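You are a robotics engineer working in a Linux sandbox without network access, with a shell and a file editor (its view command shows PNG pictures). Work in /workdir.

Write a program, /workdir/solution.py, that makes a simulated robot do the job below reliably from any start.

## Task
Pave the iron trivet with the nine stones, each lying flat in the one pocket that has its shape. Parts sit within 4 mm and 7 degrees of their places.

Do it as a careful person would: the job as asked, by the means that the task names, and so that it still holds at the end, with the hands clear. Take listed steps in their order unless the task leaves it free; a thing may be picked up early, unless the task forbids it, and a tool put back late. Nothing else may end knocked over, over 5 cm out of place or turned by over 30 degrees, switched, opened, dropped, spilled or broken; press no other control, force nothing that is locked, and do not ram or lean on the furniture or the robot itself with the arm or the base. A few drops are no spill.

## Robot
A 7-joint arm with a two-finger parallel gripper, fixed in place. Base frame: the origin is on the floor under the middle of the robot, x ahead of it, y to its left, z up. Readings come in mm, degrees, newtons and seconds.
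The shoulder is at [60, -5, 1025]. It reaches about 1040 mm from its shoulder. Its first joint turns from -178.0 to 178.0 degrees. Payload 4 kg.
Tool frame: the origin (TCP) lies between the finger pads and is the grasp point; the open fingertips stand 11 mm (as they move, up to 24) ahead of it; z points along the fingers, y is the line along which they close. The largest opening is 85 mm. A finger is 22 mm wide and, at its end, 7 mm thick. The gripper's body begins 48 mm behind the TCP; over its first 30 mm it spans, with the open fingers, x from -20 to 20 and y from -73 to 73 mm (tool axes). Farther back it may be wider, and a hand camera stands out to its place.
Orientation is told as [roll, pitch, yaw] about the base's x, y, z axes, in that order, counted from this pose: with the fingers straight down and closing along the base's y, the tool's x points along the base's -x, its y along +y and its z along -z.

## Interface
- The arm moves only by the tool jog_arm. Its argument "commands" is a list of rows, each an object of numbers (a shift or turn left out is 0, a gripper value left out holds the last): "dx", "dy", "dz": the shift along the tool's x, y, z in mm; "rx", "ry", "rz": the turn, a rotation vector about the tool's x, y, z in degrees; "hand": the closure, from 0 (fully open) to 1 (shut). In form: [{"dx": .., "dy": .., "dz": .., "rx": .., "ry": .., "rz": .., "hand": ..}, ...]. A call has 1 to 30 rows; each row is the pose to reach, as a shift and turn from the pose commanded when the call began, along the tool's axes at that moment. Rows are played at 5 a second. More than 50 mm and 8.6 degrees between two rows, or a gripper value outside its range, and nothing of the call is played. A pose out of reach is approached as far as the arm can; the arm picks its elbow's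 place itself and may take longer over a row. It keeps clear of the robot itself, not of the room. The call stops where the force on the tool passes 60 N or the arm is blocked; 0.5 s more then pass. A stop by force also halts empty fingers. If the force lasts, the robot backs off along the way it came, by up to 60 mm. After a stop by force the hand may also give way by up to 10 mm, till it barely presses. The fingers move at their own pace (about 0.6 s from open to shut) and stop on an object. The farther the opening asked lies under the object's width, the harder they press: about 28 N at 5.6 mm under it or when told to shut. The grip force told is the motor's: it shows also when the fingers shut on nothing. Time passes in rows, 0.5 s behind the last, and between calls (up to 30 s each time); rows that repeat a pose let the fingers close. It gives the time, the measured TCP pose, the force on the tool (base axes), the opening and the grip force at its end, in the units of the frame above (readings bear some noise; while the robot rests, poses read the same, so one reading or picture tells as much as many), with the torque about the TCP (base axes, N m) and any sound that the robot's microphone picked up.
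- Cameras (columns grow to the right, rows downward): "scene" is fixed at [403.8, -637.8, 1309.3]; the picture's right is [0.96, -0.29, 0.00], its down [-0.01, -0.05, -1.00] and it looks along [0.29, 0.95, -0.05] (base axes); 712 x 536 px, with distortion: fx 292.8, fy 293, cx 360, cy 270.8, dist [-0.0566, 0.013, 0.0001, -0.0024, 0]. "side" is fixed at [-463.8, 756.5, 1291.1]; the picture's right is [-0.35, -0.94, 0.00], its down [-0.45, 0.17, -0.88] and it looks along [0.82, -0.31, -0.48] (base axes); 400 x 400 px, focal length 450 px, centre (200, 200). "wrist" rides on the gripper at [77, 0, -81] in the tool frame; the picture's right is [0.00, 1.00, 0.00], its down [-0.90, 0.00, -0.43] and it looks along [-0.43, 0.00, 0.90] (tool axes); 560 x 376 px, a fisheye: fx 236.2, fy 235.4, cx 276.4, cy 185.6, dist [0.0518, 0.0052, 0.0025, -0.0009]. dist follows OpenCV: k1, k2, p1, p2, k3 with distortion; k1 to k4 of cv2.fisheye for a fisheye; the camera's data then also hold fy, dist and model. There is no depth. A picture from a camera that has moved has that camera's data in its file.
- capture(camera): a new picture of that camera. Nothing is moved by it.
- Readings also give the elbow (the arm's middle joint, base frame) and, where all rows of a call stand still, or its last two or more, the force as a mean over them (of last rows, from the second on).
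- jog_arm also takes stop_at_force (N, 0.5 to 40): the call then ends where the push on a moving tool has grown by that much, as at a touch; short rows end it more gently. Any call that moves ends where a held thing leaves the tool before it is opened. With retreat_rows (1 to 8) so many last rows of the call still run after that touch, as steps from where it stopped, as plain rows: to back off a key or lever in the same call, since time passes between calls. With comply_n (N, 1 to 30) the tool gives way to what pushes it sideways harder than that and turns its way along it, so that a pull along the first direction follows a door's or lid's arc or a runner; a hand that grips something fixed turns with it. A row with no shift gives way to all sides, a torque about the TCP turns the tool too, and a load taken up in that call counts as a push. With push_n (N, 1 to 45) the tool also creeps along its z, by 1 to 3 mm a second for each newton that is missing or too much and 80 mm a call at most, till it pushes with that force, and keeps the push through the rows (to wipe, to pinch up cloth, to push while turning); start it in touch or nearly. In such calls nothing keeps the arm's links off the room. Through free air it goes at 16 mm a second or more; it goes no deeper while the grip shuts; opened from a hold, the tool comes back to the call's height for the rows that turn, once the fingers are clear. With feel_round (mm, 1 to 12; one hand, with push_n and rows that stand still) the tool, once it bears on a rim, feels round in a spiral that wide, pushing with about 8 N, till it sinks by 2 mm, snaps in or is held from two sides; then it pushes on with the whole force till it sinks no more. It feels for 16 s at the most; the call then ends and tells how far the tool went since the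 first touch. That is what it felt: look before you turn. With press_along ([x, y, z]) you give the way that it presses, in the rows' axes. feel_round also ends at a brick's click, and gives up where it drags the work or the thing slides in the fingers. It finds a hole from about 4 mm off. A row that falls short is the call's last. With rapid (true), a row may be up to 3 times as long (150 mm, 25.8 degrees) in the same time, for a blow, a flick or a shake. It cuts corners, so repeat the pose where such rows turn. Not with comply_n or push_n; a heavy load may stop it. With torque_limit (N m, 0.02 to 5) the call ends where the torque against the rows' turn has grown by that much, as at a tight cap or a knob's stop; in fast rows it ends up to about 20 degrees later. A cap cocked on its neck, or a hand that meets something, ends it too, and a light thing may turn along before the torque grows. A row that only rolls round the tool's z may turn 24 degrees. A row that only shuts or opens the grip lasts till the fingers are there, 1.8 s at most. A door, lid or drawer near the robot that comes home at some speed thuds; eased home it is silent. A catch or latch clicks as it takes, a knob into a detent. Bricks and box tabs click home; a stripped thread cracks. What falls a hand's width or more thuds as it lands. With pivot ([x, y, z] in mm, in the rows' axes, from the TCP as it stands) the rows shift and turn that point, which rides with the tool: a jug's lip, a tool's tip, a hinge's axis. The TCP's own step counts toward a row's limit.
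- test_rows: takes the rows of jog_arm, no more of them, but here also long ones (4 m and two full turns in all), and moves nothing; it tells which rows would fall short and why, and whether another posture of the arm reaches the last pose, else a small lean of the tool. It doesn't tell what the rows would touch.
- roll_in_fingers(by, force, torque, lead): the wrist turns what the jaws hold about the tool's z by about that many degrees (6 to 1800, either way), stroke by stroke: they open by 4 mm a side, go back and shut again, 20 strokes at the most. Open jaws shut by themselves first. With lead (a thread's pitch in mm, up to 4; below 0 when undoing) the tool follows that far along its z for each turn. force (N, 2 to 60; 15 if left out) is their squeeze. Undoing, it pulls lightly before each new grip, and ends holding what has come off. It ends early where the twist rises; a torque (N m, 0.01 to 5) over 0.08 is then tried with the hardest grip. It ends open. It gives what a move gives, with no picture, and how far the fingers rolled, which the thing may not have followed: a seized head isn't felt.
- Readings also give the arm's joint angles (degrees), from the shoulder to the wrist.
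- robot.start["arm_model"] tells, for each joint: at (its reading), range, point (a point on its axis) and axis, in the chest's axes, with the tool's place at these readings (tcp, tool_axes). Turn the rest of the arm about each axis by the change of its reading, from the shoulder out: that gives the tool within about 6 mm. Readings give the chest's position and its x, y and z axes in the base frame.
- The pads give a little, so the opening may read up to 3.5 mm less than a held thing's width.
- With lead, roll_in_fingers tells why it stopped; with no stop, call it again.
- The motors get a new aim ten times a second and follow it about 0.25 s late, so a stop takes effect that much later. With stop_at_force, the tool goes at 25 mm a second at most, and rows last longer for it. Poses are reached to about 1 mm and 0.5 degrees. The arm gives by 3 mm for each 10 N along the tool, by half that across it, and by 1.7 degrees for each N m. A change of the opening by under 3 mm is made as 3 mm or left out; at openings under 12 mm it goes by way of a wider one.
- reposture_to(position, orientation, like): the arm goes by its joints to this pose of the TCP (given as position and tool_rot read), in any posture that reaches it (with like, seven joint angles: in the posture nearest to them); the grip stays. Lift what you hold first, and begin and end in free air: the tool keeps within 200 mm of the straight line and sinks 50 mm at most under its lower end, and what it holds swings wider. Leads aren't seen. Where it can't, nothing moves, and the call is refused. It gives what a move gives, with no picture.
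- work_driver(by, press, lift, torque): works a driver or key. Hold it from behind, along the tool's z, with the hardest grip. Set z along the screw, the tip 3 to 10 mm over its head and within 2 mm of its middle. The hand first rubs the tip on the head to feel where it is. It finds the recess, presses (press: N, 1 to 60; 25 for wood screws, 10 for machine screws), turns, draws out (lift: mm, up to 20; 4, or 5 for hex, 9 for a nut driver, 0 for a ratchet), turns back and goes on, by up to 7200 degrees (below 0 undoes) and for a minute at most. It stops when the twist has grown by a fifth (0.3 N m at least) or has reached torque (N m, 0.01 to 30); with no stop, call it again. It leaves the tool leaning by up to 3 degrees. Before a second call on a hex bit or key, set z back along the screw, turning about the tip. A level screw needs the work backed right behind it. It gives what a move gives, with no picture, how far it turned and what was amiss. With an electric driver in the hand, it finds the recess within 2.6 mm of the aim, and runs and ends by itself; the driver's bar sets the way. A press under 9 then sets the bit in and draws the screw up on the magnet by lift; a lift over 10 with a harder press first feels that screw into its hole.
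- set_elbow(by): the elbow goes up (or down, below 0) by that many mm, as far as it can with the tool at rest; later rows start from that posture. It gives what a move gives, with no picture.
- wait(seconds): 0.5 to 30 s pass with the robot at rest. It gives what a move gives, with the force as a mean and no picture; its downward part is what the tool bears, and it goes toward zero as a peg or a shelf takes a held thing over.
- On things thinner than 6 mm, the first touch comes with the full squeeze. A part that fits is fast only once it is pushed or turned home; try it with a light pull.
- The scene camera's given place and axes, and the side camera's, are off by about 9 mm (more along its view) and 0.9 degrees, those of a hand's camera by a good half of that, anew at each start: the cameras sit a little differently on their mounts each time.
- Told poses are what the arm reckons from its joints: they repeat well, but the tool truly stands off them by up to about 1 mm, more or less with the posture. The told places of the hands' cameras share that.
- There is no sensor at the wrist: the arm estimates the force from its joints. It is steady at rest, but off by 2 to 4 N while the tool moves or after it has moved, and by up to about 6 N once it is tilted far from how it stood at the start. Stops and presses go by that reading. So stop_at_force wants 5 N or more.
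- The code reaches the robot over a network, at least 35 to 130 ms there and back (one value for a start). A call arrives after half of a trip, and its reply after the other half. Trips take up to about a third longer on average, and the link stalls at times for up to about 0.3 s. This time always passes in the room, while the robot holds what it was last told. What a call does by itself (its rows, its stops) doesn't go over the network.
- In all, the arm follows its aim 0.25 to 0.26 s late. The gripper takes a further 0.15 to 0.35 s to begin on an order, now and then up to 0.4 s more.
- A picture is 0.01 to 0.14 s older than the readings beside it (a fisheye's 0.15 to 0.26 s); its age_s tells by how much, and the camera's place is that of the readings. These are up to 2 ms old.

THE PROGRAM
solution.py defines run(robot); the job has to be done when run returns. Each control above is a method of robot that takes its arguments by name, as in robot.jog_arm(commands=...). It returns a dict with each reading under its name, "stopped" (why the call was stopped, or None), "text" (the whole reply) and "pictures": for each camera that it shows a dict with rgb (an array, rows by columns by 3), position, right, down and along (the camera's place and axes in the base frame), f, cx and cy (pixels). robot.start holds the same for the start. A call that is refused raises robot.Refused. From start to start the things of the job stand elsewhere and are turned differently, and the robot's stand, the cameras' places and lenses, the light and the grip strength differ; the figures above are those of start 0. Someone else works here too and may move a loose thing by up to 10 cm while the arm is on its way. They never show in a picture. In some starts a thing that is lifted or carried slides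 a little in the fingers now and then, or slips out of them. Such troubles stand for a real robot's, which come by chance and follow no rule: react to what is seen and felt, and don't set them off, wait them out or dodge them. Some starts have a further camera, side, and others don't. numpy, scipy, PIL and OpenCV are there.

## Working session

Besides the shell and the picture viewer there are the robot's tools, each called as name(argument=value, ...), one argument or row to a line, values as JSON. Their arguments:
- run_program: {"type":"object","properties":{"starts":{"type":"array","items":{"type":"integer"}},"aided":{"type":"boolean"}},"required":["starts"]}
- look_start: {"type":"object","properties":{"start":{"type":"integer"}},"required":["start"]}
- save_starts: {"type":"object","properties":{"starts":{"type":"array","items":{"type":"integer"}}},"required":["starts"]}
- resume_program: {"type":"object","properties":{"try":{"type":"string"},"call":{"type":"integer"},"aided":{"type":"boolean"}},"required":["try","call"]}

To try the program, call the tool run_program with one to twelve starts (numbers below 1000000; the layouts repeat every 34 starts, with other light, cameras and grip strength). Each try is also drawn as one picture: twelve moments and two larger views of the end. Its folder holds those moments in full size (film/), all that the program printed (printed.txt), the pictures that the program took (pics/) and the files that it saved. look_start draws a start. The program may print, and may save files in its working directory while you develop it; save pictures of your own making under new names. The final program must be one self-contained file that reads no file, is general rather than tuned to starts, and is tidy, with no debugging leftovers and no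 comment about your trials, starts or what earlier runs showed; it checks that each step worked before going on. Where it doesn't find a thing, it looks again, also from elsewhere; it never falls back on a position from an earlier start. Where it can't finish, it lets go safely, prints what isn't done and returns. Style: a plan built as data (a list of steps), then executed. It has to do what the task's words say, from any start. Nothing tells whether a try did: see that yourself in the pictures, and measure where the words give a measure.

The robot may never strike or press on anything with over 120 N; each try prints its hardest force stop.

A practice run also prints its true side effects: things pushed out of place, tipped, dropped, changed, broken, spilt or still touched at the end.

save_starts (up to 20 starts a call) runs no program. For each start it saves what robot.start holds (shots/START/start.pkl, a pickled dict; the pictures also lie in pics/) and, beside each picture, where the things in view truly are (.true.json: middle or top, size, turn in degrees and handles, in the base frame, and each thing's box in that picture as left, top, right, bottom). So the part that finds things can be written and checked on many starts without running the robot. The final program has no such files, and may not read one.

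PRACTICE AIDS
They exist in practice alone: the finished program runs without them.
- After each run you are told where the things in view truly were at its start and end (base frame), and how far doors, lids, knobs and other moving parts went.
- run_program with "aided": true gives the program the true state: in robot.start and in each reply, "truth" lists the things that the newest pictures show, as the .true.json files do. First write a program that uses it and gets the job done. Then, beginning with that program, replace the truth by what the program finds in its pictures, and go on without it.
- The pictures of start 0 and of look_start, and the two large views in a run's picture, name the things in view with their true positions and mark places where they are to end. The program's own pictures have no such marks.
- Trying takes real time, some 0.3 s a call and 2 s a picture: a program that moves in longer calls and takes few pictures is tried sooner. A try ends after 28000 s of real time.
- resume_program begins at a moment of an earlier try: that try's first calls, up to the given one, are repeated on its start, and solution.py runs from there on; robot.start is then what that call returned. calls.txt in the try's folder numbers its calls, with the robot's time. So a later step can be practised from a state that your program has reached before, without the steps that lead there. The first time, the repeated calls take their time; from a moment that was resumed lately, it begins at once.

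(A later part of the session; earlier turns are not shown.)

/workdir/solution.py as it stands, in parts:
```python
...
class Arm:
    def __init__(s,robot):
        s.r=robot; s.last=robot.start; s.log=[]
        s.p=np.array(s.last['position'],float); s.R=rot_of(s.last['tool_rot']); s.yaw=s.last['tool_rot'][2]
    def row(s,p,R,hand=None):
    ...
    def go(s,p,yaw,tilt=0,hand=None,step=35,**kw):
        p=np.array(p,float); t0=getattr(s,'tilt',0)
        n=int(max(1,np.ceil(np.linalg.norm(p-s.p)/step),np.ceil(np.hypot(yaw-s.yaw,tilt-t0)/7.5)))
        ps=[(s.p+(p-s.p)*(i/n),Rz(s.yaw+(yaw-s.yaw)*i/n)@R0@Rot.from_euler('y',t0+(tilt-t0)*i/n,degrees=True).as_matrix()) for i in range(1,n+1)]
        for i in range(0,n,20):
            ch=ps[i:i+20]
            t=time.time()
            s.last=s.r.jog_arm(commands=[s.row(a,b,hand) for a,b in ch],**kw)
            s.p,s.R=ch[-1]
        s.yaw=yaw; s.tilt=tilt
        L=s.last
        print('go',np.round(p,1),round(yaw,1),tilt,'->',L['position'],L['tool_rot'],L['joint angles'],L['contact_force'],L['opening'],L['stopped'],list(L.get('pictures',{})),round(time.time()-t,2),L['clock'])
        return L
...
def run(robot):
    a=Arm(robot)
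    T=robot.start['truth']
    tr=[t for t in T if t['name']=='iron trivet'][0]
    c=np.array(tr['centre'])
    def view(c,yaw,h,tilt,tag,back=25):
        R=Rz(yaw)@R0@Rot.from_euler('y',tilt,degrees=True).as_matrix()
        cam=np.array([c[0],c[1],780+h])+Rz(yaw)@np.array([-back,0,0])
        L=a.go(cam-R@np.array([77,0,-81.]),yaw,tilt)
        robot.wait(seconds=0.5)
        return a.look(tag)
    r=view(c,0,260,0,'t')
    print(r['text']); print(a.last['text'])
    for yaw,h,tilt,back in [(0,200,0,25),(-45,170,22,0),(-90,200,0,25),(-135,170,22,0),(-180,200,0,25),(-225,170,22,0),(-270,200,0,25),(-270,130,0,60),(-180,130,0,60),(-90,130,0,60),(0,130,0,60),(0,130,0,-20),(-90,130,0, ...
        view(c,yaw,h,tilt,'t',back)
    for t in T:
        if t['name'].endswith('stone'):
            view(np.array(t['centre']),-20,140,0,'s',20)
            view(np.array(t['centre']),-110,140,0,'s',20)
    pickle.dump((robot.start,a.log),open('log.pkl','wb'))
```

```bash
cd /workdir; cat > dev/base.py <<'E'
import numpy as np, pickle, time
from scipy.spatial.transform import Rotation as Rot
R0=np.diag([-1.,1,-1])
def rot_of(rpy): return Rot.from_euler('xyz',rpy,degrees=True).as_matrix()@R0
def Rz(a): return Rot.from_euler('z',a,degrees=True).as_matrix()
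def toolR(h,l): return Rz(h-180)@R0@Rot.from_euler('y',l,degrees=True).as_matrix()
def az(p): return np.degrees(np.arctan2(p[1],p[0]-60))
def wrap(a): return (a+180)%360-180
class Arm:
    def __init__(s,robot):
        s.r=robot; s.last=robot.start; s.log=[]; s.sync(); s.h=az(s.p)+s.last['joint angles'][6]; s.h+=wrap(s.last['tool_rot'][2]+180-s.h); s.l=0
    def sync(s): s.p=np.array(s.last['position'],float); s.R=rot_of(s.last['tool_rot'])
    def row(s,p,R,hand=None):
        d=s.R.T@(p-s.p); rv=Rot.from_matrix(s.R.T@R).as_rotvec(degrees=True)
        r=dict(dx=d[0],dy=d[1],dz=d[2],rx=rv[0],ry=rv[1],rz=rv[2])
        r={k:float(v) for k,v in r.items()}
        if hand is not None: r['hand']=float(hand)
        return r
    def show(s,tag,p=None):
        L=s.last
        print(tag,'' if p is None else np.round(np.array(L['position'])-p,1),L['position'],L['tool_rot'],L['joint angles'],L['contact_force'],L['opening'],L['grip_force'],L['stopped'],L['clock'])
    def go(s,p,h=None,l=None,hand=None,step=35,hold=0,**kw):
        p=np.array(p,float); l=s.l if l is None else l
        h=s.h if h is None else az(p)+wrap(h-az(p))
        n=int(max(1,np.ceil(np.linalg.norm(p-s.p)/step),np.ceil(np.hypot(h-s.h,l-s.l)/7.5)))
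        ps=[(s.p+(p-s.p)*(i/n),toolR(s.h+(h-s.h)*i/n,s.l+(l-s.l)*i/n)) for i in range(1,n+1)]
        ps+=[ps[-1]]*hold
        for i in range(0,len(ps),20):
            ch=ps[i:i+20]
            s.last=s.r.jog_arm(commands=[s.row(a,b,hand) for a,b in ch],**kw)
            s.p,s.R=ch[-1]
            if s.last['stopped'] or np.linalg.norm(s.p-s.last['position'])>4:
                print('SHORT',s.last['text']); s.sync(); break
        s.h=h; s.l=l; s.show('go',p)
        return s.last
    def repost(s,p,h,l):
        R=toolR(h,l); e=Rot.from_matrix(R@R0).as_euler('xyz',degrees=True)
        s.last=s.r.reposture_to(position=[float(v) for v in p],orientation=[float(v) for v in e],like=[float(az(p)),20,0,85,0,75,float(wrap(h-az(p)))])
        s.p=np.array(p,float); s.R=R; s.h=h; s.l=l; s.show('repost',s.p); print(s.last['text'])
    def look(s,tag):
        s.last=s.r.wait(seconds=0.5); r=s.r.capture(camera='wrist'); 
        s.log.append((tag,dict(r),dict(s.last)))
        return r
    def view(s,c,h,H,l,back,tag):
        cam=np.array([c[0],c[1],780+H])+Rz(h)@np.array([back,0,0])
        s.go(cam-toolR(h,l)@np.array([77,0,-81.]),h,l)
        return s.look(tag)
E
cat dev/base.py > solution.py; cat >> solution.py <<'E'
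def run(robot):
    a=Arm(robot)
    T=robot.start['truth']
    c=np.array([t for t in T if t['name']=='iron trivet'][0]['centre'])
    a.repost([60+420*np.cos(.7),420*np.sin(.7),1090],40,10)
    a.look('over')
    A=az(c)
    for dh,H,l,back in [(0,220,10,0),(90,180,5,0),(-90,180,5,0),(0,170,35,-60),(140,200,0,50)]:
        a.view(c,A+dh,H,l,back,'t')
    st=[t for t in T if t['name'].endswith('stone')]
    st.sort(key=lambda t:az(t['centre']))
    for g in (st[:4],st[4:]):
        m=np.mean([t['centre'] for t in g],0); a.view(m,az(m),270,15,0,'tray')
    for t in st[::-1]:
        m=np.array(t['centre']); a.view(m,az(m)+20,160,25,0,'s')
    a.view(c,A,150,0,0,'t')
    print(robot.test_rows(commands=[a.row(a.p+[0,0,-20],a.R),a.row(a.p+[300,300,0],a.R)]))
    for hand in (.2,.3,.4,.5,.6,.55,.45,.42,.2,1,0):
        a.go(a.p,hand=hand,hold=3); a.look('hand')
    a.go(a.p,hand=.35,hold=3)
    p=a.p.copy()
    for d in ([.5,0,0],[1,0,0],[1.5,0,0],[1,0,0],[.5,0,0],[0,0,0],[0,.5,0],[0,1,0],[0,0,0],[0,0,-5],[0,0,-10],[0,0,0],[20,0,0],[0,0,0],[-20,0,0],[0,0,0]):
        a.go(p+d)
    for i in range(3): a.last=robot.wait(seconds=1); a.show('wait',p)
    m=np.mean([t['centre'] for t in st[:4]],0)
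    q=c[:2]+Rz(A)[:2,:2]@[-135,0]
    m=np.mean([t['centre'] for t in st[:4]],0)
    a.go([m[0],m[1],840],az(m),0,hand=1)
    a.go([m[0],m[1],800]); a.go([m[0],m[1],780],step=2,stop_at_force=6); a.last=robot.wait(seconds=1); a.show('touch')
    a.go(a.p+[0,0,10]); a.go(a.p+[0,0,50])
    pickle.dump((robot.start,a.log),open('log.pkl','wb'))
E
```

```text
(no output)
```

run_program(
  starts=[12],
  aided=true,
)

```text
start 12: the program ran to its end; ended at 138 s after 116 calls; force stops 0; side effects: none; picture: runs/004_start12/film.png
truly, at the start (base frame, mm): iron trivet middle [475.0, 325.0, 769.0], turned -36.0 degrees; beige stone middle [371.0, 508.0, 775.0], turned 8.0 degrees; grey stone middle [304.0, 428.0, 775.0], turned 107.0 degrees; brown stone middle [266.0, 519.0, 775.0], turned 114.0 degrees; brown stone middle [165.0, 540.0, 775.0], turned 5.0 degrees; beige stone middle [223.0, 621.0, 775.0], turned 6.0 degrees; grey stone middle [702.0, 6.0, 775.0], turned -79.0 degrees; grey stone middle [621.0, 98.0, 775.0], turned 177.0 degrees; brown stone middle [699.0, 159.0, 775.0], turned 52.0 degrees; beige stone middle [779.0, 72.0, 775.0], turned 112.0 degrees; beech stone tray middle [702.0, 84.0, 766.0], turned -48.0 degrees
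truly, at the end (base frame, mm): iron trivet middle [475.0, 325.0, 769.0], turned -36.0 degrees; beige stone middle [371.0, 508.0, 775.0], turned 8.0 degrees; grey stone middle [304.0, 428.0, 775.0], turned 107.0 degrees; brown stone middle [266.0, 519.0, 775.0], turned 114.0 degrees; brown stone middle [165.0, 540.0, 775.0], turned 5.0 degrees; beige stone middle [223.0, 621.0, 775.0], turned 6.0 degrees; grey stone middle [702.0, 6.0, 775.0], turned -79.0 degrees; grey stone middle [667.0, 73.0, 775.0], turned 178.0 degrees; brown stone middle [699.0, 159.0, 775.0], turned 52.0 degrees; beige stone middle [779.0, 72.0, 775.0], turned 112.0 degrees; beech stone tray middle [702.0, 84.0, 766.0], turned -48.0 degrees; meadow slide middle [806.0, 226.0, 761.0], turned -45.0 degrees; sunset slide middle [760.0, 272.0, 761.0], turned -38.0 degrees; beach slide middle [852.0, 272.0, 761.0], turned -31.0 degrees; snow slide middle [806.0, 318.0, 761.0], turned -24.0 degrees; slide viewer middle [969.0, 219.0, 803.0], turned -35.0 degrees
truly, parts that move: lighter safety catch slides from 0 (shut) to 14 (open) mm: 0 at the start, 0 to 0 on the way, 0 at the end; lighter button slides from 0 (shut) to 3 (open) mm: -0 at the start, -0 to -0 on the way, -0 at the end; test key slides from 0 (shut) to 3 (open) mm: -0 at the start, -0 to -0 on the way, -0 at the end
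9, -53.2, -148.7] [-1.7, 0.5, -0.3] 55.1 0.1 None 124.7
wait [-0.4 -0.4  0.5] [414.0, 277.1, 849.5] [0.0, 0.0, -142.1] [67.7, 38.5, 45.8, 103.3, 145.9, -53.0, -148.7] [-1.7, 0.1, -0.3] 55.1 0.1 None 126.3
wait [-0.4 -0.4  0.5] [414.0, 277.1, 849.5] [0.0, 0.0, -142.1] [67.7, 38.6, 45.8, 103.3, 145.9, -53.0, -148.7] [-1.7, 0.2, -0.3] 55.1 0.0 None 127.8
wait [-0.4 -0.4  0.5] [414.0, 277.1, 849.5] [0.0, 0.0, -142.1] [67.7, 38.6, 45.8, 103.3, 145.9, -53.0, -148.7] [-1.7, 0.2, -0.3] 55.1 0.1 None 129.4
go [0.1 0.2 0.3] [700.4, 83.9, 840.3] [-0.2, -0.1, -172.5] [25.1, 62.1, 48.9, 54.6, 137.0, -78.5, -158.7] [-1.2, 1.2, 0.4] 0.0 25.3 None 132.0
SHORT clock: 132.9
position: [701.6, 83.7, 808.5]
tool_rot: [-0.2, 0.4, -172.4]
contact_force: [-1.0, -0.1, 11.2]
ft_torque: [0.37, 0.2, 0.14]
opening: 0.0
grip_force: 24.5
joint angles: [25.0, 63.7, 47.0, 56.8, 136.7, -74.1, -157.8]
elbow: [406.9, 153.1, 1207.1]
joints allow a turn about the tool's z of: [20.0, -350.0]
chest position: [-0.2, -0.1, 1024.8]
chest axes: [[1.0, 0.0, 0.0003], [0.0, 1.0, 0.0], [-0.0003, 0.0, 1.0]]
go [ 1.4 -0.   8.5] [701.6, 83.7, 808.5] [-0.2, 0.4, -172.4] [25.0, 63.7, 47.0, 56.8, 136.7, -74.1, -157.8] [-1.0, -0.1, 11.2] 0.0 24.5 None 132.9
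SHORT clock: 134.3
position: [703.7, 83.7, 807.9]
tool_rot: [0.1, 0.3, -172.8]
contact_force: [-0.1, -0.5, 0.1]
ft_torque: [0.45, 0.07, 0.02]
opening: 0.0
grip_force: 26.1
joint angles: [25.0, 64.1, 47.4, 56.1, 136.6, -74.4, -158.5]
elbow: [408.1, 154.0, 1204.0]
joints allow a turn about the tool's z of: [20.0, -350.0]
chest position: [0.1, -0.1, 1024.8]
chest axes: [[1.0, 0.0, 0.0], [0.0, 1.0, 0.0], [0.0, 0.0, 1.0]]
stopped in row 4: the force on the tool changed by as much as was asked; the commanded pose now lies on the row's line, as far along as the tool got
go [ 3.5 -0.  27.9] [703.7, 83.7, 807.9] [0.1, 0.3, -172.8] [25.0, 64.1, 47.4, 56.1, 136.6, -74.4, -158.5] [-0.1, -0.5, 0.1] 0.0 26.1 stopped in row 4: the force on the tool changed by as much as was asked; the commanded pose now lies on the row's line, as far along as the tool got 134.3
touch  [703.7, 83.7, 808.2] [0.1, 0.4, -172.8] [25.0, 64.1, 47.4, 56.2, 136.6, -74.4, -158.5] [-0.1, -0.5, 0.1] 0.0 25.1 None 135.9
go [-0.1  0.6  0.7] [703.6, 84.3, 818.6] [0.0, 0.1, -172.3] [24.8, 63.6, 47.6, 55.2, 137.0, -76.0, -158.5] [0.0, 1.2, -1.4] 0.0 25.4 None 136.6
go [0.  0.1 0. ] [703.7, 83.8, 867.9] [0.0, 0.1, -172.3] [24.5, 60.6, 49.2, 51.7, 138.2, -81.7, -159.9] [-1.8, 1.0, -1.1] 0.0 25.5 None 137.6
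```

```bash
cd /workdir; head -82 runs/004_start12/printed.txt | cut -c1-420; cd dev; python3 -c "
import pickle
st,log=pickle.load(open('../runs/004_start12/log.pkl','rb'))
for i,(tag,r,L) in enumerate(log[:19]): print(i,tag,L['clock'],[t['centre'] for t in r['truth'] if t['name']=='grey stone' and t['size'][0]==48])
"
```

```text
repost [-0.7 -0.4 -0.3] [380.5, 270.2, 1089.7] [0.1, 10.1, -140.2] [32.5, 7.7, -8.8, 91.1, 1.6, 71.2, -1.7] [0.4, -0.1, -0.8] 85.1 0.0 None 8.0
clock: 8.0
position: [380.5, 270.2, 1089.7]
tool_rot: [0.1, 10.1, -140.2]
contact_force: [0.4, -0.1, -0.8]
ft_torque: [0.39, 0.11, 0.23]
opening: 85.1
grip_force: 0.0
joint angles: [32.5, 7.7, -8.8, 91.1, 1.6, 71.2, -1.7]
elbow: [110.0, 25.1, 1441.9]
chest position: [0.1, -0.1, 1024.8]
chest axes: [[1.0, 0.0, 0.0], [0.0, 1.0, 0.0], [0.0, 0.0, 1.0]]
go [-0.1 -0.5 -0.1] [426.3, 286.4, 906.8] [0.1, 9.9, -141.7] [32.4, 23.9, -7.4, 105.5, 4.9, 40.9, -4.1] [-0.5, -0.3, 0.2] 85.1 0.1 None 11.0
go [ 0.3 -0.3 -0.7] [518.2, 269.9, 871.9] [0.0, 5.0, -52.0] [9.6, 44.4, -32.4, 81.5, 19.6, 60.8, 84.1] [-0.5, 1.5, -0.4] 85.1 0.1 None 15.4
go [0.5 0.1 0.6] [432.6, 379.9, 873.2] [-0.1, 5.0, 127.8] [60.4, 40.6, 21.0, 82.8, -9.9, 59.3, -91.2] [-1.3, 1.9, -0.7] 85.1 0.1 None 22.6
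go [ 0.  -0.4 -0.2] [414.7, 277.4, 839.3] [0.0, 34.9, -142.0] [64.1, 30.6, 35.0, 138.8, 39.7, -26.7, -42.5] [-0.8, 1.5, 0.2] 85.1 0.2 None 26.8
go [ 0.5  0.6 -0.2] [502.5, 324.7, 898.8] [0.2, 0.1, -1.9] [52.3, 41.4, 29.4, 78.0, 159.0, -66.0, -22.4] [-1.0, 0.0, -0.6] 85.1 0.1 None 33.0
go [-0.4 -0.3  0.5] [646.9, 76.5, 952.3] [-0.1, 15.2, -172.8] [43.4, 46.3, 69.3, 83.6, 127.2, -67.5, -142.6] [-0.6, 0.7, -1.0] 85.1 0.1 None 39.9
go [-0.  -0.2 -0.6] [246.2, 473.3, 951.2] [0.2, 14.9, -111.6] [97.4, 25.7, 41.1, 99.9, 155.1, -47.5, -158.1] [-1.1, -0.6, -1.6] 85.1 0.1 None 45.6
go [-0.1 -0.5 -0.7] [170.5, 504.4, 833.3] [0.3, 24.9, -81.0] [73.4, 32.7, 3.5, 114.7, 127.3, -16.5, -103.0] [-0.3, 0.0, -0.1] 85.1 0.1 None 48.4
go [ 0.5  0.1 -0.5] [226.8, 585.7, 833.5] [-0.1, 24.7, -84.8] [77.1, 41.0, 13.5, 96.3, 134.5, -28.1, -115.5] [-0.1, -0.6, 0.1] 85.1 0.0 None 50.7
go [ 0.3 -0.5 -0. ] [265.3, 483.0, 834.0] [0.1, 25.1, -91.4] [63.7, 33.3, 5.1, 113.1, 127.0, -18.1, -102.8] [-0.1, 0.6, -0.2] 85.1 0.0 None 53.4
go [0.1 0.3 0.5] [298.1, 393.3, 834.5] [-0.2, 25.2, -99.9] [46.5, 28.5, -5.2, 124.8, 114.8, -10.9, -87.6] [-0.6, 0.2, -0.5] 85.1 0.0 None 55.6
go [ 0.4  0.  -0.7] [364.3, 473.2, 833.3] [0.2, 24.9, -101.2] [59.0, 36.8, 11.6, 105.9, 128.4, -23.3, -106.7] [0.7, 0.1, -1.3] 85.1 0.0 None 57.9
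go [-0.   0.3  0.2] [669.5, 139.4, 834.2] [0.1, 25.2, -145.9] [22.9, 43.8, 25.2, 93.6, 123.7, -34.3, -108.6] [-0.4, 1.4, -1.2] 85.1 0.1 None 63.0
go [ 0.4  0.8 -1. ] [590.6, 81.1, 833.0] [-0.1, 24.8, -150.1] [16.9, 35.5, 21.3, 111.0, 115.8, -26.5, -95.0] [-0.8, 1.3, -0.9] 85.1 0.1 None 66.0
go [ 0.1 -0.2 -0.2] [747.1, 56.4, 833.8] [0.0, 24.8, -154.2] [16.2, 51.5, 31.0, 78.2, 125.5, -43.3, -117.1] [-1.0, 1.0, -0.3] 85.1 0.1 None 69.4
go [-0.1  0.3 -0.1] [668.6, -6.2, 833.9] [0.1, 25.1, -159.6] [10.9, 42.6, 27.1, 97.1, 120.6, -33.9, -105.3] [0.0, 0.1, 0.0] 85.1 0.0 None 72.5
go [ 0.5 -0.1  0. ] [414.9, 277.4, 849.0] [0.2, -0.1, -142.1] [65.7, 37.6, 42.3, 103.0, 148.8, -51.7, -151.5] [-0.3, -0.8, -1.1] 85.1 0.1 None 76.4
{'stopped': None, 'text': 'would fall short: row 2 (row 2: joint 7 at its end (1 is at the shoulder); short by 154.0 mm and 0.0 degrees; no clear posture reaches the last pose from here)', 'would fall short': 'row 2 (row 2: joint 7 at its end (1 is at the shoulder); short by 154.0 mm and 0.0 degrees; no clear posture reaches the last pose from here)', 'truth': [{'name': 'iron trivet', 'centre': [475.0, 325.0, 769.0],
go [0.3 0.2 0.2] [414.7, 277.7, 849.2] [0.0, 0.0, -142.1] [65.5, 37.6, 42.1, 103.0, 148.6, -51.8, -151.2] [-0.3, 0.9, 0.0] 68.5 0.0 None 79.3
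go [0.3 0.2 0.1] [414.7, 277.7, 849.1] [0.0, 0.0, -142.1] [65.5, 37.6, 42.1, 103.0, 148.6, -51.8, -151.2] [-0.3, 0.9, 0.0] 59.2 0.0 None 82.2
go [0.3 0.2 0.2] [414.7, 277.7, 849.2] [0.0, 0.0, -142.1] [65.5, 37.6, 42.1, 103.0, 148.6, -51.8, -151.2] [-0.3, 0.9, 0.0] 51.1 0.1 None 85.1
go [0.3 0.2 0.1] [414.7, 277.7, 849.1] [0.0, 0.0, -142.1] [65.5, 37.6, 42.1, 103.0, 148.6, -51.8, -151.2] [-0.3, 0.9, 0.0] 42.5 0.0 None 88.0
go [0.3 0.2 0.1] [414.7, 277.7, 849.1] [0.0, 0.0, -142.1] [65.5, 37.6, 42.1, 103.0, 148.6, -51.8, -151.2] [-0.3, 1.0, 0.0] 34.4 0.1 None 90.7
go [0.3 0.2 0.2] [414.7, 277.7, 849.2] [0.0, 0.0, -142.1] [65.5, 37.6, 42.1, 103.0, 148.6, -51.8, -151.2] [-0.3, 1.0, 0.0] 38.5 0.1 None 93.3
go [0.3 0.2 0.2] [414.7, 277.7, 849.2] [0.0, 0.0, -142.1] [65.5, 37.6, 42.1, 103.0, 148.6, -51.8, -151.2] [-0.2, 0.9, -0.1] 47.4 0.1 None 96.2
go [0.3 0.2 0.1] [414.7, 277.7, 849.1] [0.0, 0.0, -142.1] [65.5, 37.6, 42.1, 103.0, 148.6, -51.8, -151.2] [-0.3, 0.9, -0.1] 50.0 0.1 None 98.7
go [0.3 0.2 0.2] [414.7, 277.7, 849.2] [0.0, 0.0, -142.1] [65.5, 37.6, 42.1, 103.0, 148.6, -51.8, -151.2] [-0.2, 0.9, 0.0] 68.1 0.0 None 101.8
go [0.3 0.2 0.2] [414.7, 277.7, 849.2] [0.0, 0.0, -142.1] [65.5, 37.6, 42.1, 103.0, 148.6, -51.8, -151.2] [-0.2, 0.9, -0.1] 0.0 25.2 None 105.1
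go [0.3 0.2 0.1] [414.7, 277.7, 849.1] [0.0, 0.0, -142.1] [65.5, 37.6, 42.1, 103.0, 148.6, -51.8, -151.2] [-0.2, 0.9, -0.1] 85.1 0.1 None 108.6
go [0.3 0.2 0.2] [414.7, 277.7, 849.2] [0.0, 0.0, -142.1] [65.5, 37.6, 42.1, 103.0, 148.6, -51.8, -151.2] [-0.2, 0.8, -0.2] 55.1 0.1 None 111.5
go [-0.2  0.2  0.1] [414.7, 277.7, 849.1] [0.0, 0.0, -142.1] [65.5, 37.6, 42.1, 103.0, 148.6, -51.8, -151.2] [-0.1, 0.8, -0.2] 55.1 0.1 None 112.3
go [ 0.3 -0.1  0.1] [415.7, 277.4, 849.1] [0.0, 0.0, -142.1] [65.4, 37.6, 42.1, 102.9, 148.6, -51.9, -151.1] [0.3, 0.8, -0.4] 55.1 0.1 None 113.0
go [-0.2 -0.1  0. ] [415.7, 277.4, 849.0] [0.0, 0.0, -142.1] [65.4, 37.6, 42.1, 102.9, 148.6, -51.9, -151.2] [0.2, 0.9, -0.4] 55.1 0.0 None 113.8
go [ 0.3 -0.   0.1] [415.7, 277.5, 849.1] [0.0, 0.0, -142.1] [65.4, 37.6, 42.1, 102.9, 148.6, -51.9, -151.2] [0.2, 0.8, -0.4] 55.1 0.0 None 114.5
go [ 0.8 -0.1  0. ] [415.7, 277.4, 849.0] [0.0, 0.0, -142.1] [65.4, 37.6, 42.1, 102.9, 148.6, -51.9, -151.2] [0.2, 0.9, -0.3] 55.1 0.1 None 115.3
go [0.3 0.3 0. ] [414.7, 277.8, 849.0] [0.0, 0.0, -142.1] [65.5, 37.6, 42.1, 103.0, 148.6, -51.8, -151.2] [-0.7, -0.6, -0.8] 54.8 0.1 None 116.1
go [ 0.5  0.3 -0.3] [414.9, 278.3, 848.7] [0.0, 0.0, -142.1] [65.5, 37.7, 42.1, 102.9, 148.5, -51.8, -151.2] [0.0, 1.5, -2.2] 55.1 0.0 None 117.0
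go [ 0.8  0.9 -0.2] [415.2, 279.4, 848.8] [0.0, 0.0, -142.1] [65.6, 37.7, 42.1, 102.8, 148.5, -51.9, -151.3] [0.4, 1.3, -0.3] 55.1 0.1 None 117.8
go [ 0.5  0.6 -0.2] [414.9, 278.1, 848.8] [0.0, 0.0, -142.1] [65.5, 37.7, 42.1, 102.9, 148.5, -51.8, -151.2] [0.1, -0.4, -0.6] 55.1 0.0 None 118.5
go [ 0.5  1.  -0.4] [414.9, 278.5, 843.6] [-0.1, -0.1, -142.1] [65.3, 38.2, 41.8, 103.2, 148.0, -51.2, -150.8] [-1.6, -0.8, -0.2] 55.1 0.0 None 119.3
go [ 0.4 -0.1 -0.8] [414.8, 277.4, 838.2] [-0.1, -0.1, -142.1] [65.0, 38.6, 41.5, 103.6, 147.5, -50.4, -150.3] [-0.2, 0.3, -0.4] 54.8 0.1 None 120.0
go [0.7 0.2 0. ] [415.1, 277.7, 849.0] [0.0, 0.0, -142.0] [65.7, 37.6, 42.4, 103.1, 148.4, -51.8, -151.0] [0.0, 0.0, -0.9] 55.1 0.0 None 120.8
go [0.5 0.4 0.3] [434.9, 277.9, 849.3] [0.0, 0.0, -142.1] [63.4, 39.3, 42.3, 99.8, 148.0, -53.7, -150.0] [-0.8, 0.7, 0.0] 55.1 0.1 None 122.3
go [-0.4 -0.5  0.1] [414.0, 277.0, 849.1] [0.0, 0.1, -142.1] [66.0, 37.6, 42.9, 103.3, 148.1, -51.8, -150.7] [-0.4, 0.0, -0.3] 55.1 0.0 None 123.1
go [-0.1  0.4  0.8] [394.3, 277.9, 849.8] [-0.1, 0.1, -142.0] [70.2, 37.0, 46.1, 106.3, 146.2, -51.3, -149.9] [0.0, 0.7, -0.6] 55.1 0.2 None 124.0
go [-0.1 -0.2  0.5] [414.3, 277.3, 849.5] [-0.1, -0.1, -142.0] [67.6, 38.6, 45.8, 103.1, 145.9, -53.2, -148.7] [-1.7, 0.5, -0.3] 55.1 0.1 None 124.7
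wait [-0.4 -0.4  0.5] [414.0, 277.1, 849.5] [0.0, 0.0, -142.1] [67.7, 38.5, 45.8, 103.3, 145.9, -53.0, -148.7] [-1.7, 0.1, -0.3] 55.1 0.1 None 126.3
wait [-0.4 -0.4  0.5] [414.0, 277.1, 849.5] [0.0, 0.0, -142.1] [67.7, 38.6, 45.8, 103.3, 145.9, -53.0, -148.7] [-1.7, 0.2, -0.3] 55.1 0.0 None 127.8
wait [-0.4 -0.4  0.5] [414.0, 277.1, 849.5] [0.0, 0.0, -142.1] [67.7, 38.6, 45.8, 103.3, 145.9, -53.0, -148.7] [-1.7, 0.2, -0.3] 55.1 0.1 None 129.4
go [0.1 0.2 0.3] [700.4, 83.9, 840.3] [-0.2, -0.1, -172.5] [25.1, 62.1, 48.9, 54.6, 137.0, -78.5, -158.7] [-1.2, 1.2, 0.4] 0.0 25.3 None 132.0
SHORT clock: 132.9
position: [701.6, 83.7, 808.5]
tool_rot: [-0.2, 0.4, -172.4]
contact_force: [-1.0, -0.1, 11.2]
ft_torque: [0.37, 0.2, 0.14]
opening: 0.0
grip_force: 24.5
joint angles: [25.0, 63.7, 47.0, 56.8, 136.7, -74.1, -157.8]
elbow: [406.9, 153.1, 1207.1]
joints allow a turn about the tool's z of: [20.0, -350.0]
chest position: [-0.2, -0.1, 1024.8]
chest axes: [[1.0, 0.0, 0.0003], [0.0, 1.0, 0.0], [-0.0003, 0.0, 1.0]]
go [ 1.4 -0.   8.5] [701.6, 83.7, 808.5] [-0.2, 0.4, -172.4] [25.0, 63.7, 47.0, 56.8, 136.7, -74.1, -157.8] [-1.0, -0.1, 11.2] 0.0 24.5 None 132.9
SHORT clock: 134.3
position: [703.7, 83.7, 807.9]
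tool_rot: [0.1, 0.3, -172.8]
contact_force: [-0.1, -0.5, 0.1]
ft_torque: [0.45, 0.07, 0.02]
opening: 0.0
grip_force: 26.1
0 over 9.0 [[621.0, 98.0, 775.0]]
1 t 12.1 [[621.0, 98.0, 775.0]]
2 t 16.5 [[621.0, 98.0, 775.0]]
3 t 23.6 [[621.0, 98.0, 775.0]]
4 t 27.9 [[621.0, 98.0, 775.0]]
5 t 34.0 [[621.0, 98.0, 775.0]]
6 tray 41.0 [[621.0, 98.0, 775.0]]
7 tray 46.7 [[621.0, 98.0, 775.0]]
8 s 49.5 [[621.0, 98.0, 775.0]]
9 s 51.8 [[621.0, 98.0, 775.0]]
10 s 54.4 [[621.0, 98.0, 775.0]]
11 s 56.7 [[621.0, 98.0, 775.0]]
12 s 59.0 [[621.0, 98.0, 775.0]]
13 s 64.0 [[621.0, 98.0, 775.0]]
14 s 67.1 [[621.0, 98.0, 775.0]]
15 s 70.5 [[621.0, 98.0, 775.0]]
16 s 73.5 [[621.0, 98.0, 775.0]]
17 t 77.4 [[666.0, 73.0, 775.0]]
18 hand 80.4 [[666.0, 73.0, 775.0]]
```

```bash
cd /workdir; python3 -c "
import pickle,cv2,numpy as np
st,log=pickle.load(open('runs/004_start12/log.pkl','rb'))
ims=[log[i][1]['pictures']['wrist']['rgb'][:,:,::-1] for i in (0,6,7,13,15,10,19,22,27)]
cv2.imwrite('/tmp/v/a.jpg',np.vstack([np.hstack(ims[i:i+3]) for i in (0,3,6)]),[1,92])
"
cat dev/base.py > solution.py; cat >> solution.py <<'E'
def run(robot):
    a=Arm(robot)
    a.repost([60+420*np.cos(.7),420*np.sin(.7),1090],40,10)
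    for r,h,l in ((500,40,0),(690,100,0),(780,50,22)):
        p=np.array([60+r*np.cos(.7),r*np.sin(.7),880.])
        a.go(p,h,l)
        print('plain')
        for dz in (10,15,18,21,24,27): a.go(p-[0,0,dz])
        a.go(p); print('hold')
        for dz in (10,15,18,21,24,27): a.go(p-[0,0,dz],step=2,hold=2)
        a.go(p); print('force')
        for dz in (10,15,18,21,24,27): a.go(p-[0,0,dz],step=1,stop_at_force=6)
        print('lateral')
        for dx in (.3,.6,.9,1.2,.9,.6,.3,0): a.go(p+[dx,0,-27])
        for dx in (.3,.6,.9,1.2,.9,.6,.3,0): a.go(p+[0,dx,-27])
E
```

```text
(no output)
```

View /tmp/v/a.jpg

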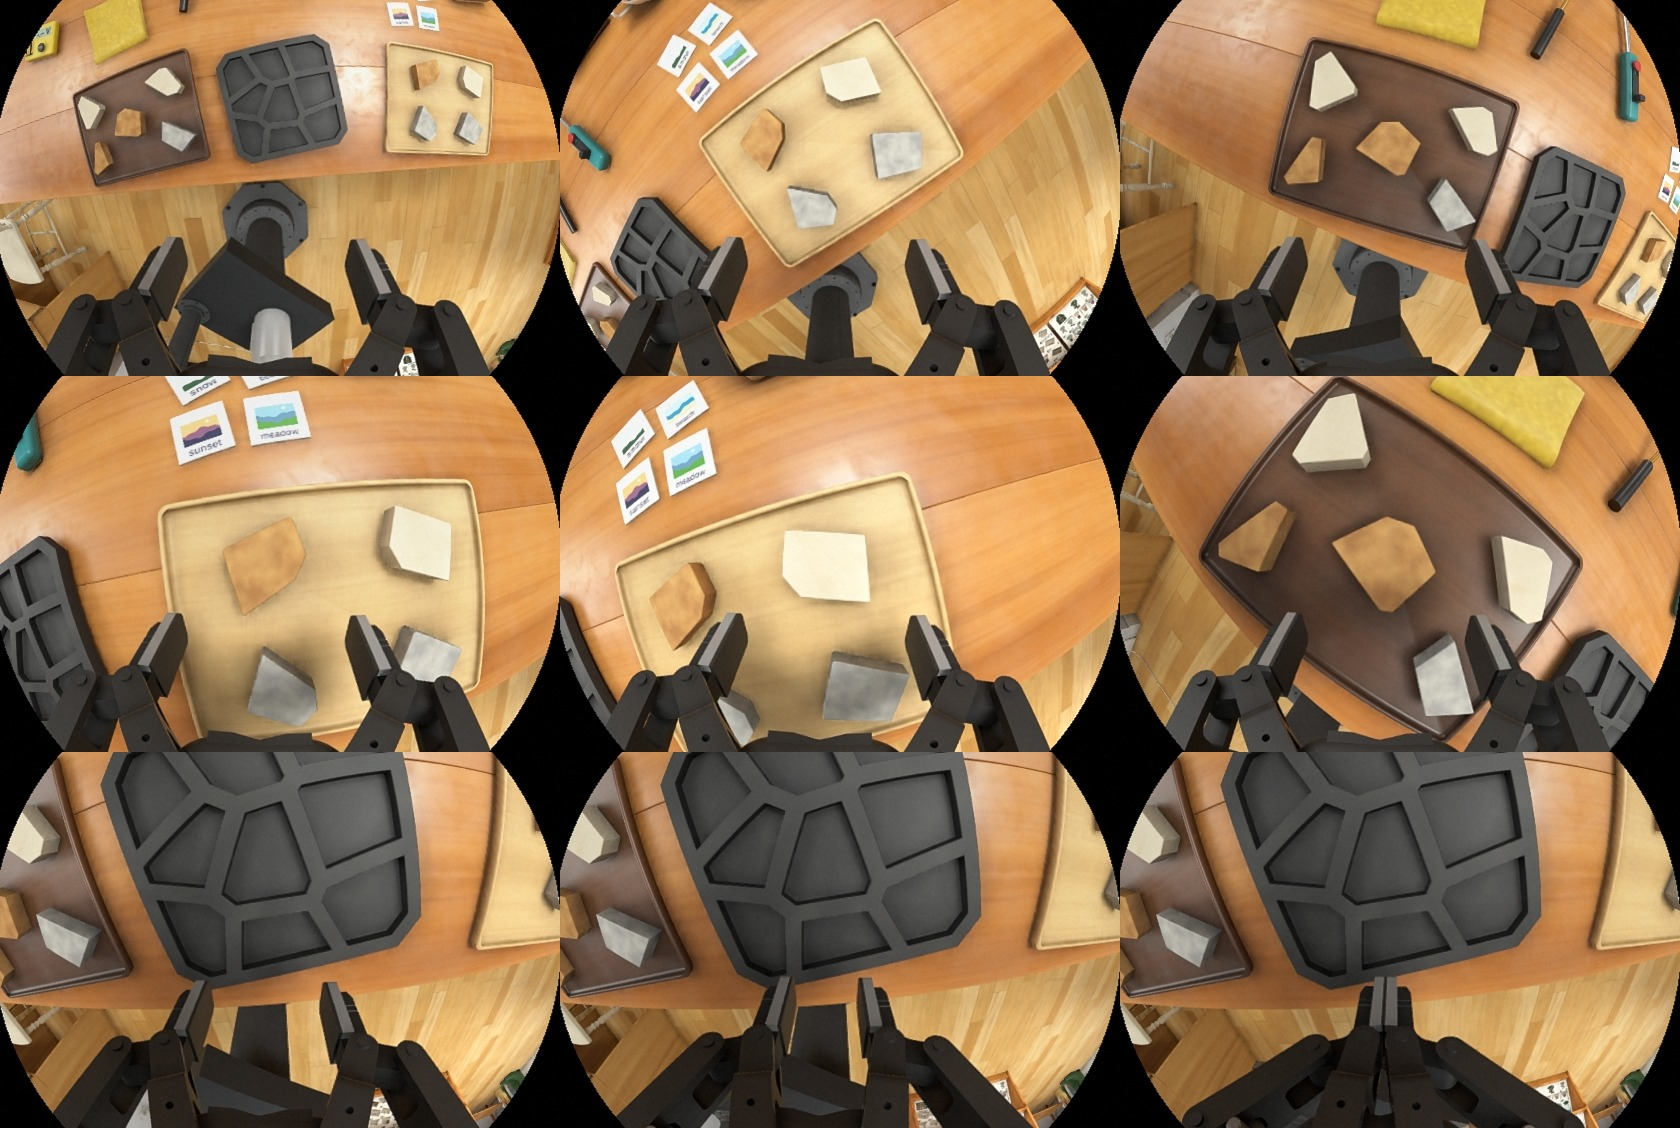

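run_program(
  starts=[8],
  aided=true,
)

```text
start 8: the program ran to its end; ended at 130 s after 112 calls; force stops 0; side effects: none; picture: runs/005_start8/film.png
truly, at the start (base frame, mm): iron trivet middle [444.0, 452.0, 769.0], turned -54.0 degrees; beige stone middle [316.0, 626.0, 775.0], turned 3.0 degrees; grey stone middle [242.0, 552.0, 775.0], turned 102.0 degrees; brown stone middle [211.0, 646.0, 775.0], turned 109.0 degrees; brown stone middle [113.0, 676.0, 775.0], turned 0.0 degrees; beige stone middle [177.0, 752.0, 775.0], turned 1.0 degrees; grey stone middle [648.0, 129.0, 775.0], turned -76.0 degrees; grey stone middle [564.0, 218.0, 775.0], turned 180.0 degrees; brown stone middle [639.0, 282.0, 775.0], turned 54.0 degrees; beige stone middle [723.0, 198.0, 775.0], turned 114.0 degrees; beech stone tray middle [645.0, 207.0, 766.0], turned -46.0 degrees
truly, at the end (base frame, mm): iron trivet middle [444.0, 452.0, 769.0], turned -54.0 degrees; beige stone middle [316.0, 626.0, 775.0], turned 3.0 degrees; grey stone middle [242.0, 552.0, 775.0], turned 102.0 degrees; brown stone middle [211.0, 646.0, 775.0], turned 109.0 degrees; brown stone middle [113.0, 676.0, 775.0], turned 0.0 degrees; beige stone middle [177.0, 752.0, 775.0], turned 1.0 degrees; grey stone middle [648.0, 129.0, 775.0], turned -76.0 degrees; grey stone middle [564.0, 218.0, 775.0], turned 180.0 degrees; brown stone middle [639.0, 282.0, 775.0], turned 54.0 degrees; beige stone middle [723.0, 198.0, 775.0], turned 114.0 degrees; lighter safety catch middle [624.0, 590.0, 789.0], slid to 0.0 (shut 0.0, open 14.0); long candle lighter middle [652.0, 649.0, 772.0], turned -25.0 degrees; lighter button middle [642.0, 628.0, 789.0], slid to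 -0.0 (shut 0.0, open 3.0); snow slide middle [771.0, 424.0, 761.0], turned -24.0 degrees; sunset slide middle [725.0, 378.0, 761.0], turned -38.0 degrees; beach slide middle [817.0, 378.0, 761.0], turned -31.0 degrees
truly, parts that move: lighter safety catch slides from 0 (shut) to 14 (open) mm: 0 at the start, 0 to 0 on the way, 0 at the end; lighter button slides from 0 (shut) to 3 (open) mm: -0 at the start, -0 to -0 on the way, -0 at the end
 [657.3, 502.3, 856.0] [0.0, 22.0, -130.0] [33.6, 61.2, -13.8, 46.1, 9.7, 51.9, 7.4] [-0.3, 0.0, 2.0] 85.2 0.0 None 115.7
go [0.4 0.  0.6] [657.0, 502.5, 853.6] [0.0, 22.0, -130.0] [33.6, 61.3, -13.8, 46.3, 9.7, 51.6, 7.4] [-0.8, 0.4, 3.2] 85.2 0.1 None 116.9
lateral
go [0.2 0.1 1. ] [657.1, 502.6, 854.0] [0.0, 22.0, -130.0] [33.6, 61.3, -13.8, 46.3, 9.7, 51.6, 7.4] [-0.6, 0.3, 3.2] 85.2 0.0 None 117.7
go [-0.1  0.1  0.9] [657.1, 502.6, 853.9] [0.0, 22.0, -130.0] [33.6, 61.3, -13.8, 46.3, 9.7, 51.6, 7.4] [-0.6, 0.3, 3.2] 85.2 0.0 None 118.5
go [ 0.7  0.2 -0.4] [658.2, 502.7, 852.6] [0.0, 22.0, -130.0] [33.6, 61.5, -13.8, 46.0, 9.7, 51.7, 7.5] [0.1, 0.5, 3.8] 85.2 0.1 None 119.3
go [ 0.3  0.2 -0.3] [658.1, 502.7, 852.7] [0.0, 22.0, -130.0] [33.6, 61.5, -13.8, 46.0, 9.7, 51.7, 7.5] [0.2, 0.3, 3.6] 85.2 0.1 None 120.1
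go [ 0.6  0.2 -0.3] [658.1, 502.7, 852.7] [0.0, 22.0, -130.0] [33.6, 61.5, -13.8, 46.0, 9.7, 51.7, 7.5] [0.2, 0.4, 3.7] 85.2 0.0 None 120.9
go [ 0.9  0.2 -0.4] [658.1, 502.7, 852.6] [0.0, 22.0, -130.0] [33.6, 61.5, -13.8, 46.0, 9.7, 51.7, 7.5] [0.2, 0.4, 3.6] 85.2 0.1 None 121.7
go [ 0.4 -0.2  0.8] [657.3, 502.3, 853.8] [0.0, 22.0, -130.0] [33.6, 61.3, -13.8, 46.3, 9.7, 51.6, 7.4] [1.5, 0.7, 2.4] 85.2 0.0 None 122.5
go [ 0.7 -0.2  0.6] [657.3, 502.3, 853.6] [0.0, 22.0, -130.0] [33.6, 61.3, -13.8, 46.3, 9.7, 51.6, 7.4] [1.5, 0.6, 2.5] 85.2 0.0 None 123.3
go [0.3 0.7 0.7] [656.9, 503.5, 853.7] [0.0, 22.0, -130.0] [33.7, 61.4, -13.8, 46.1, 9.7, 51.7, 7.4] [0.6, -0.9, 1.8] 85.2 0.2 None 124.1
go [0.3 0.2 0.5] [656.9, 503.3, 853.5] [0.0, 22.0, -130.0] [33.7, 61.4, -13.8, 46.1, 9.7, 51.7, 7.4] [0.5, -1.0, 1.9] 85.2 0.1 None 124.9
go [ 0.4 -0.1  0.6] [657.0, 503.3, 853.6] [0.0, 22.0, -130.0] [33.7, 61.4, -13.8, 46.1, 9.7, 51.7, 7.4] [0.7, -1.0, 1.8] 85.2 0.0 None 125.8
go [ 0.3 -0.4  0.6] [656.9, 503.3, 853.6] [0.0, 22.0, -130.0] [33.7, 61.4, -13.8, 46.1, 9.7, 51.7, 7.4] [0.6, -0.9, 1.9] 85.2 0.1 None 126.6
go [ 0.3 -0.1  0.6] [656.9, 503.3, 853.6] [0.0, 22.0, -130.0] [33.7, 61.4, -13.8, 46.1, 9.7, 51.7, 7.4] [0.6, -0.9, 1.9] 85.2 0.1 None 127.4
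go [0.3 0.2 0.6] [656.9, 503.3, 853.6] [0.0, 22.0, -130.0] [33.7, 61.4, -13.8, 46.1, 9.7, 51.7, 7.4] [0.6, -1.0, 1.8] 85.2 0.2 None 128.2
go [0.3 0.5 0.6] [656.9, 503.3, 853.6] [0.0, 22.0, -130.0] [33.7, 61.4, -13.8, 46.1, 9.7, 51.7, 7.4] [0.6, -0.9, 1.8] 85.2 0.0 None 129.0
go [0.3 0.8 0.6] [656.9, 503.3, 853.6] [0.0, 22.0, -130.0] [33.7, 61.4, -13.8, 46.1, 9.7, 51.7, 7.4] [0.6, -0.9, 1.9] 85.2 0.1 None 129.8
```

```bash
cd /workdir; tail -n +13 runs/005_start8/printed.txt | python3 -c "
import sys,re
for l in sys.stdin:
    m=re.findall(r'\[([^\]]*)\]',l)
    if not m: print('\n'+l.strip(),end=': ')
    else: print('('+' '.join(m[0].split())+')',end=' ')
"
```

```text
(0.2 -0.3 -0.1) 
plain: (0.1 0.4 0.1) (-0. 0.3 0.3) (-0.1 0.1 0.) (-0. 0.2 0.) (-0.2 -0. -0.3) (-0.1 0.1 -0.3) (0.5 -0.5 -0.1) 
hold: (0.2 0.2 -0.4) (0.2 0.1 0.1) (-0. 0.4 -0.3) (0.2 0.3 0.4) (0.5 -0.7 -0.3) (0.7 -0.2 0.3) (-0. -0. 0.1) 
force: (0.2 0.3 -0.1) (-0. 0.2 -0.3) (-0.1 0.3 0.1) (0.2 0.3 -0.4) (-0. 0.1 -0.1) (0.2 0.3 -0.4) 
lateral: (-0. 0.4 -0.3) (-0.3 0.4 -0.2) (0.6 -0.6 -0.1) (0.1 -0.6 -0.3) (0.4 -0.5 -0.2) (0.7 -0.6 -0.2) (-0.3 0.5 -0.6) (0.1 0.4 -0.5) (0.1 0.1 -0.6) (0.1 -0.2 -0.5) (0.1 -0.5 -0.5) (-0.2 0.3 -0.5) (-0.2 0.5 -0.6) (-0. -0.5 -0.4) (-0. -0.1 -0.3) (-0.1 0.2 -0.4) (-0. -0.3 -0.5) 
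plain: (-0. -0.4 -0.1) (0.3 -0.3 -0.1) (0.2 0.2 0.) (0.2 -0.1 0.) (0.3 -0.3 0.) (0.3 -0.2 -0.6) (-0.9 0.4 -0.1) 
hold: (0.4 0.3 -0.1) (0.1 0.1 -0.1) (-0.2 0.4 0.4) (0.2 0.5 0.2) (-0. -0.1 -0.6) (0.3 0.2 -0.1) (0.1 -0.2 -0.9) 
force: (0.1 0.5 0.) (-0.2 0.4 0.1) (-0. 0.3 0.4) (0.2 0.7 0.1) (0.3 0.3 -0.1) (0.3 0.4 -0.3) 
lateral: (-0. 0.4 0.2) (-0.3 0.4 0.2) (-0.6 0.4 0.1) (0.5 -0.4 0.3) (0.7 -0.4 0.3) (-0.2 0.4 0.3) (0.3 0.3 0.5) (0.5 0.3 0.4) (0.5 -0. 0.4) (0.5 -0.3 0.4) (0.2 0.6 0.3) (0.3 0.2 0.3) (0.3 0.5 0.3) (0.3 0.8 0.3) (0.5 0.1 0.7) (0.4 0.5 0.6) (0. 0.4 -0.2) 
plain: (0.7 0.1 0.6) (-0.6 -0.4 -0.1) (-0.2 -0.3 -0.2) (0.2 -0.1 -0.3) (0.3 -0.2 -0.2) (0.5 -0.1 0.3) (-0.1 0.2 -0.2) 
hold: (0. 0.4 0.5) (0.1 0.3 0.4) (0.2 0.1 -0.1) (0.2 0.5 0.) (0.7 0.7 -0.1) (-0.1 0.2 -0.1) (0.4 -0.7 -1.4) 
force: (0.4 0.6 0.7) (0.6 0. 0.2) (0.6 -0.1 0.3) (0.8 0. 0.2) (0.7 -0.2 0.) (0.4 0. 0.6) 
lateral: (0.2 0.1 1.) (-0.1 0.1 0.9) (0.7 0.2 -0.4) (0.3 0.2 -0.3) (0.6 0.2 -0.3) (0.9 0.2 -0.4) (0.4 -0.2 0.8) (0.7 -0.2 0.6) (0.3 0.7 0.7) (0.3 0.2 0.5) (0.4 -0.1 0.6) (0.3 -0.4 0.6) (0.3 -0.1 0.6) (0.3 0.2 0.6) (0.3 0.5 0.6) (0.3 0.8 0.6) 
```

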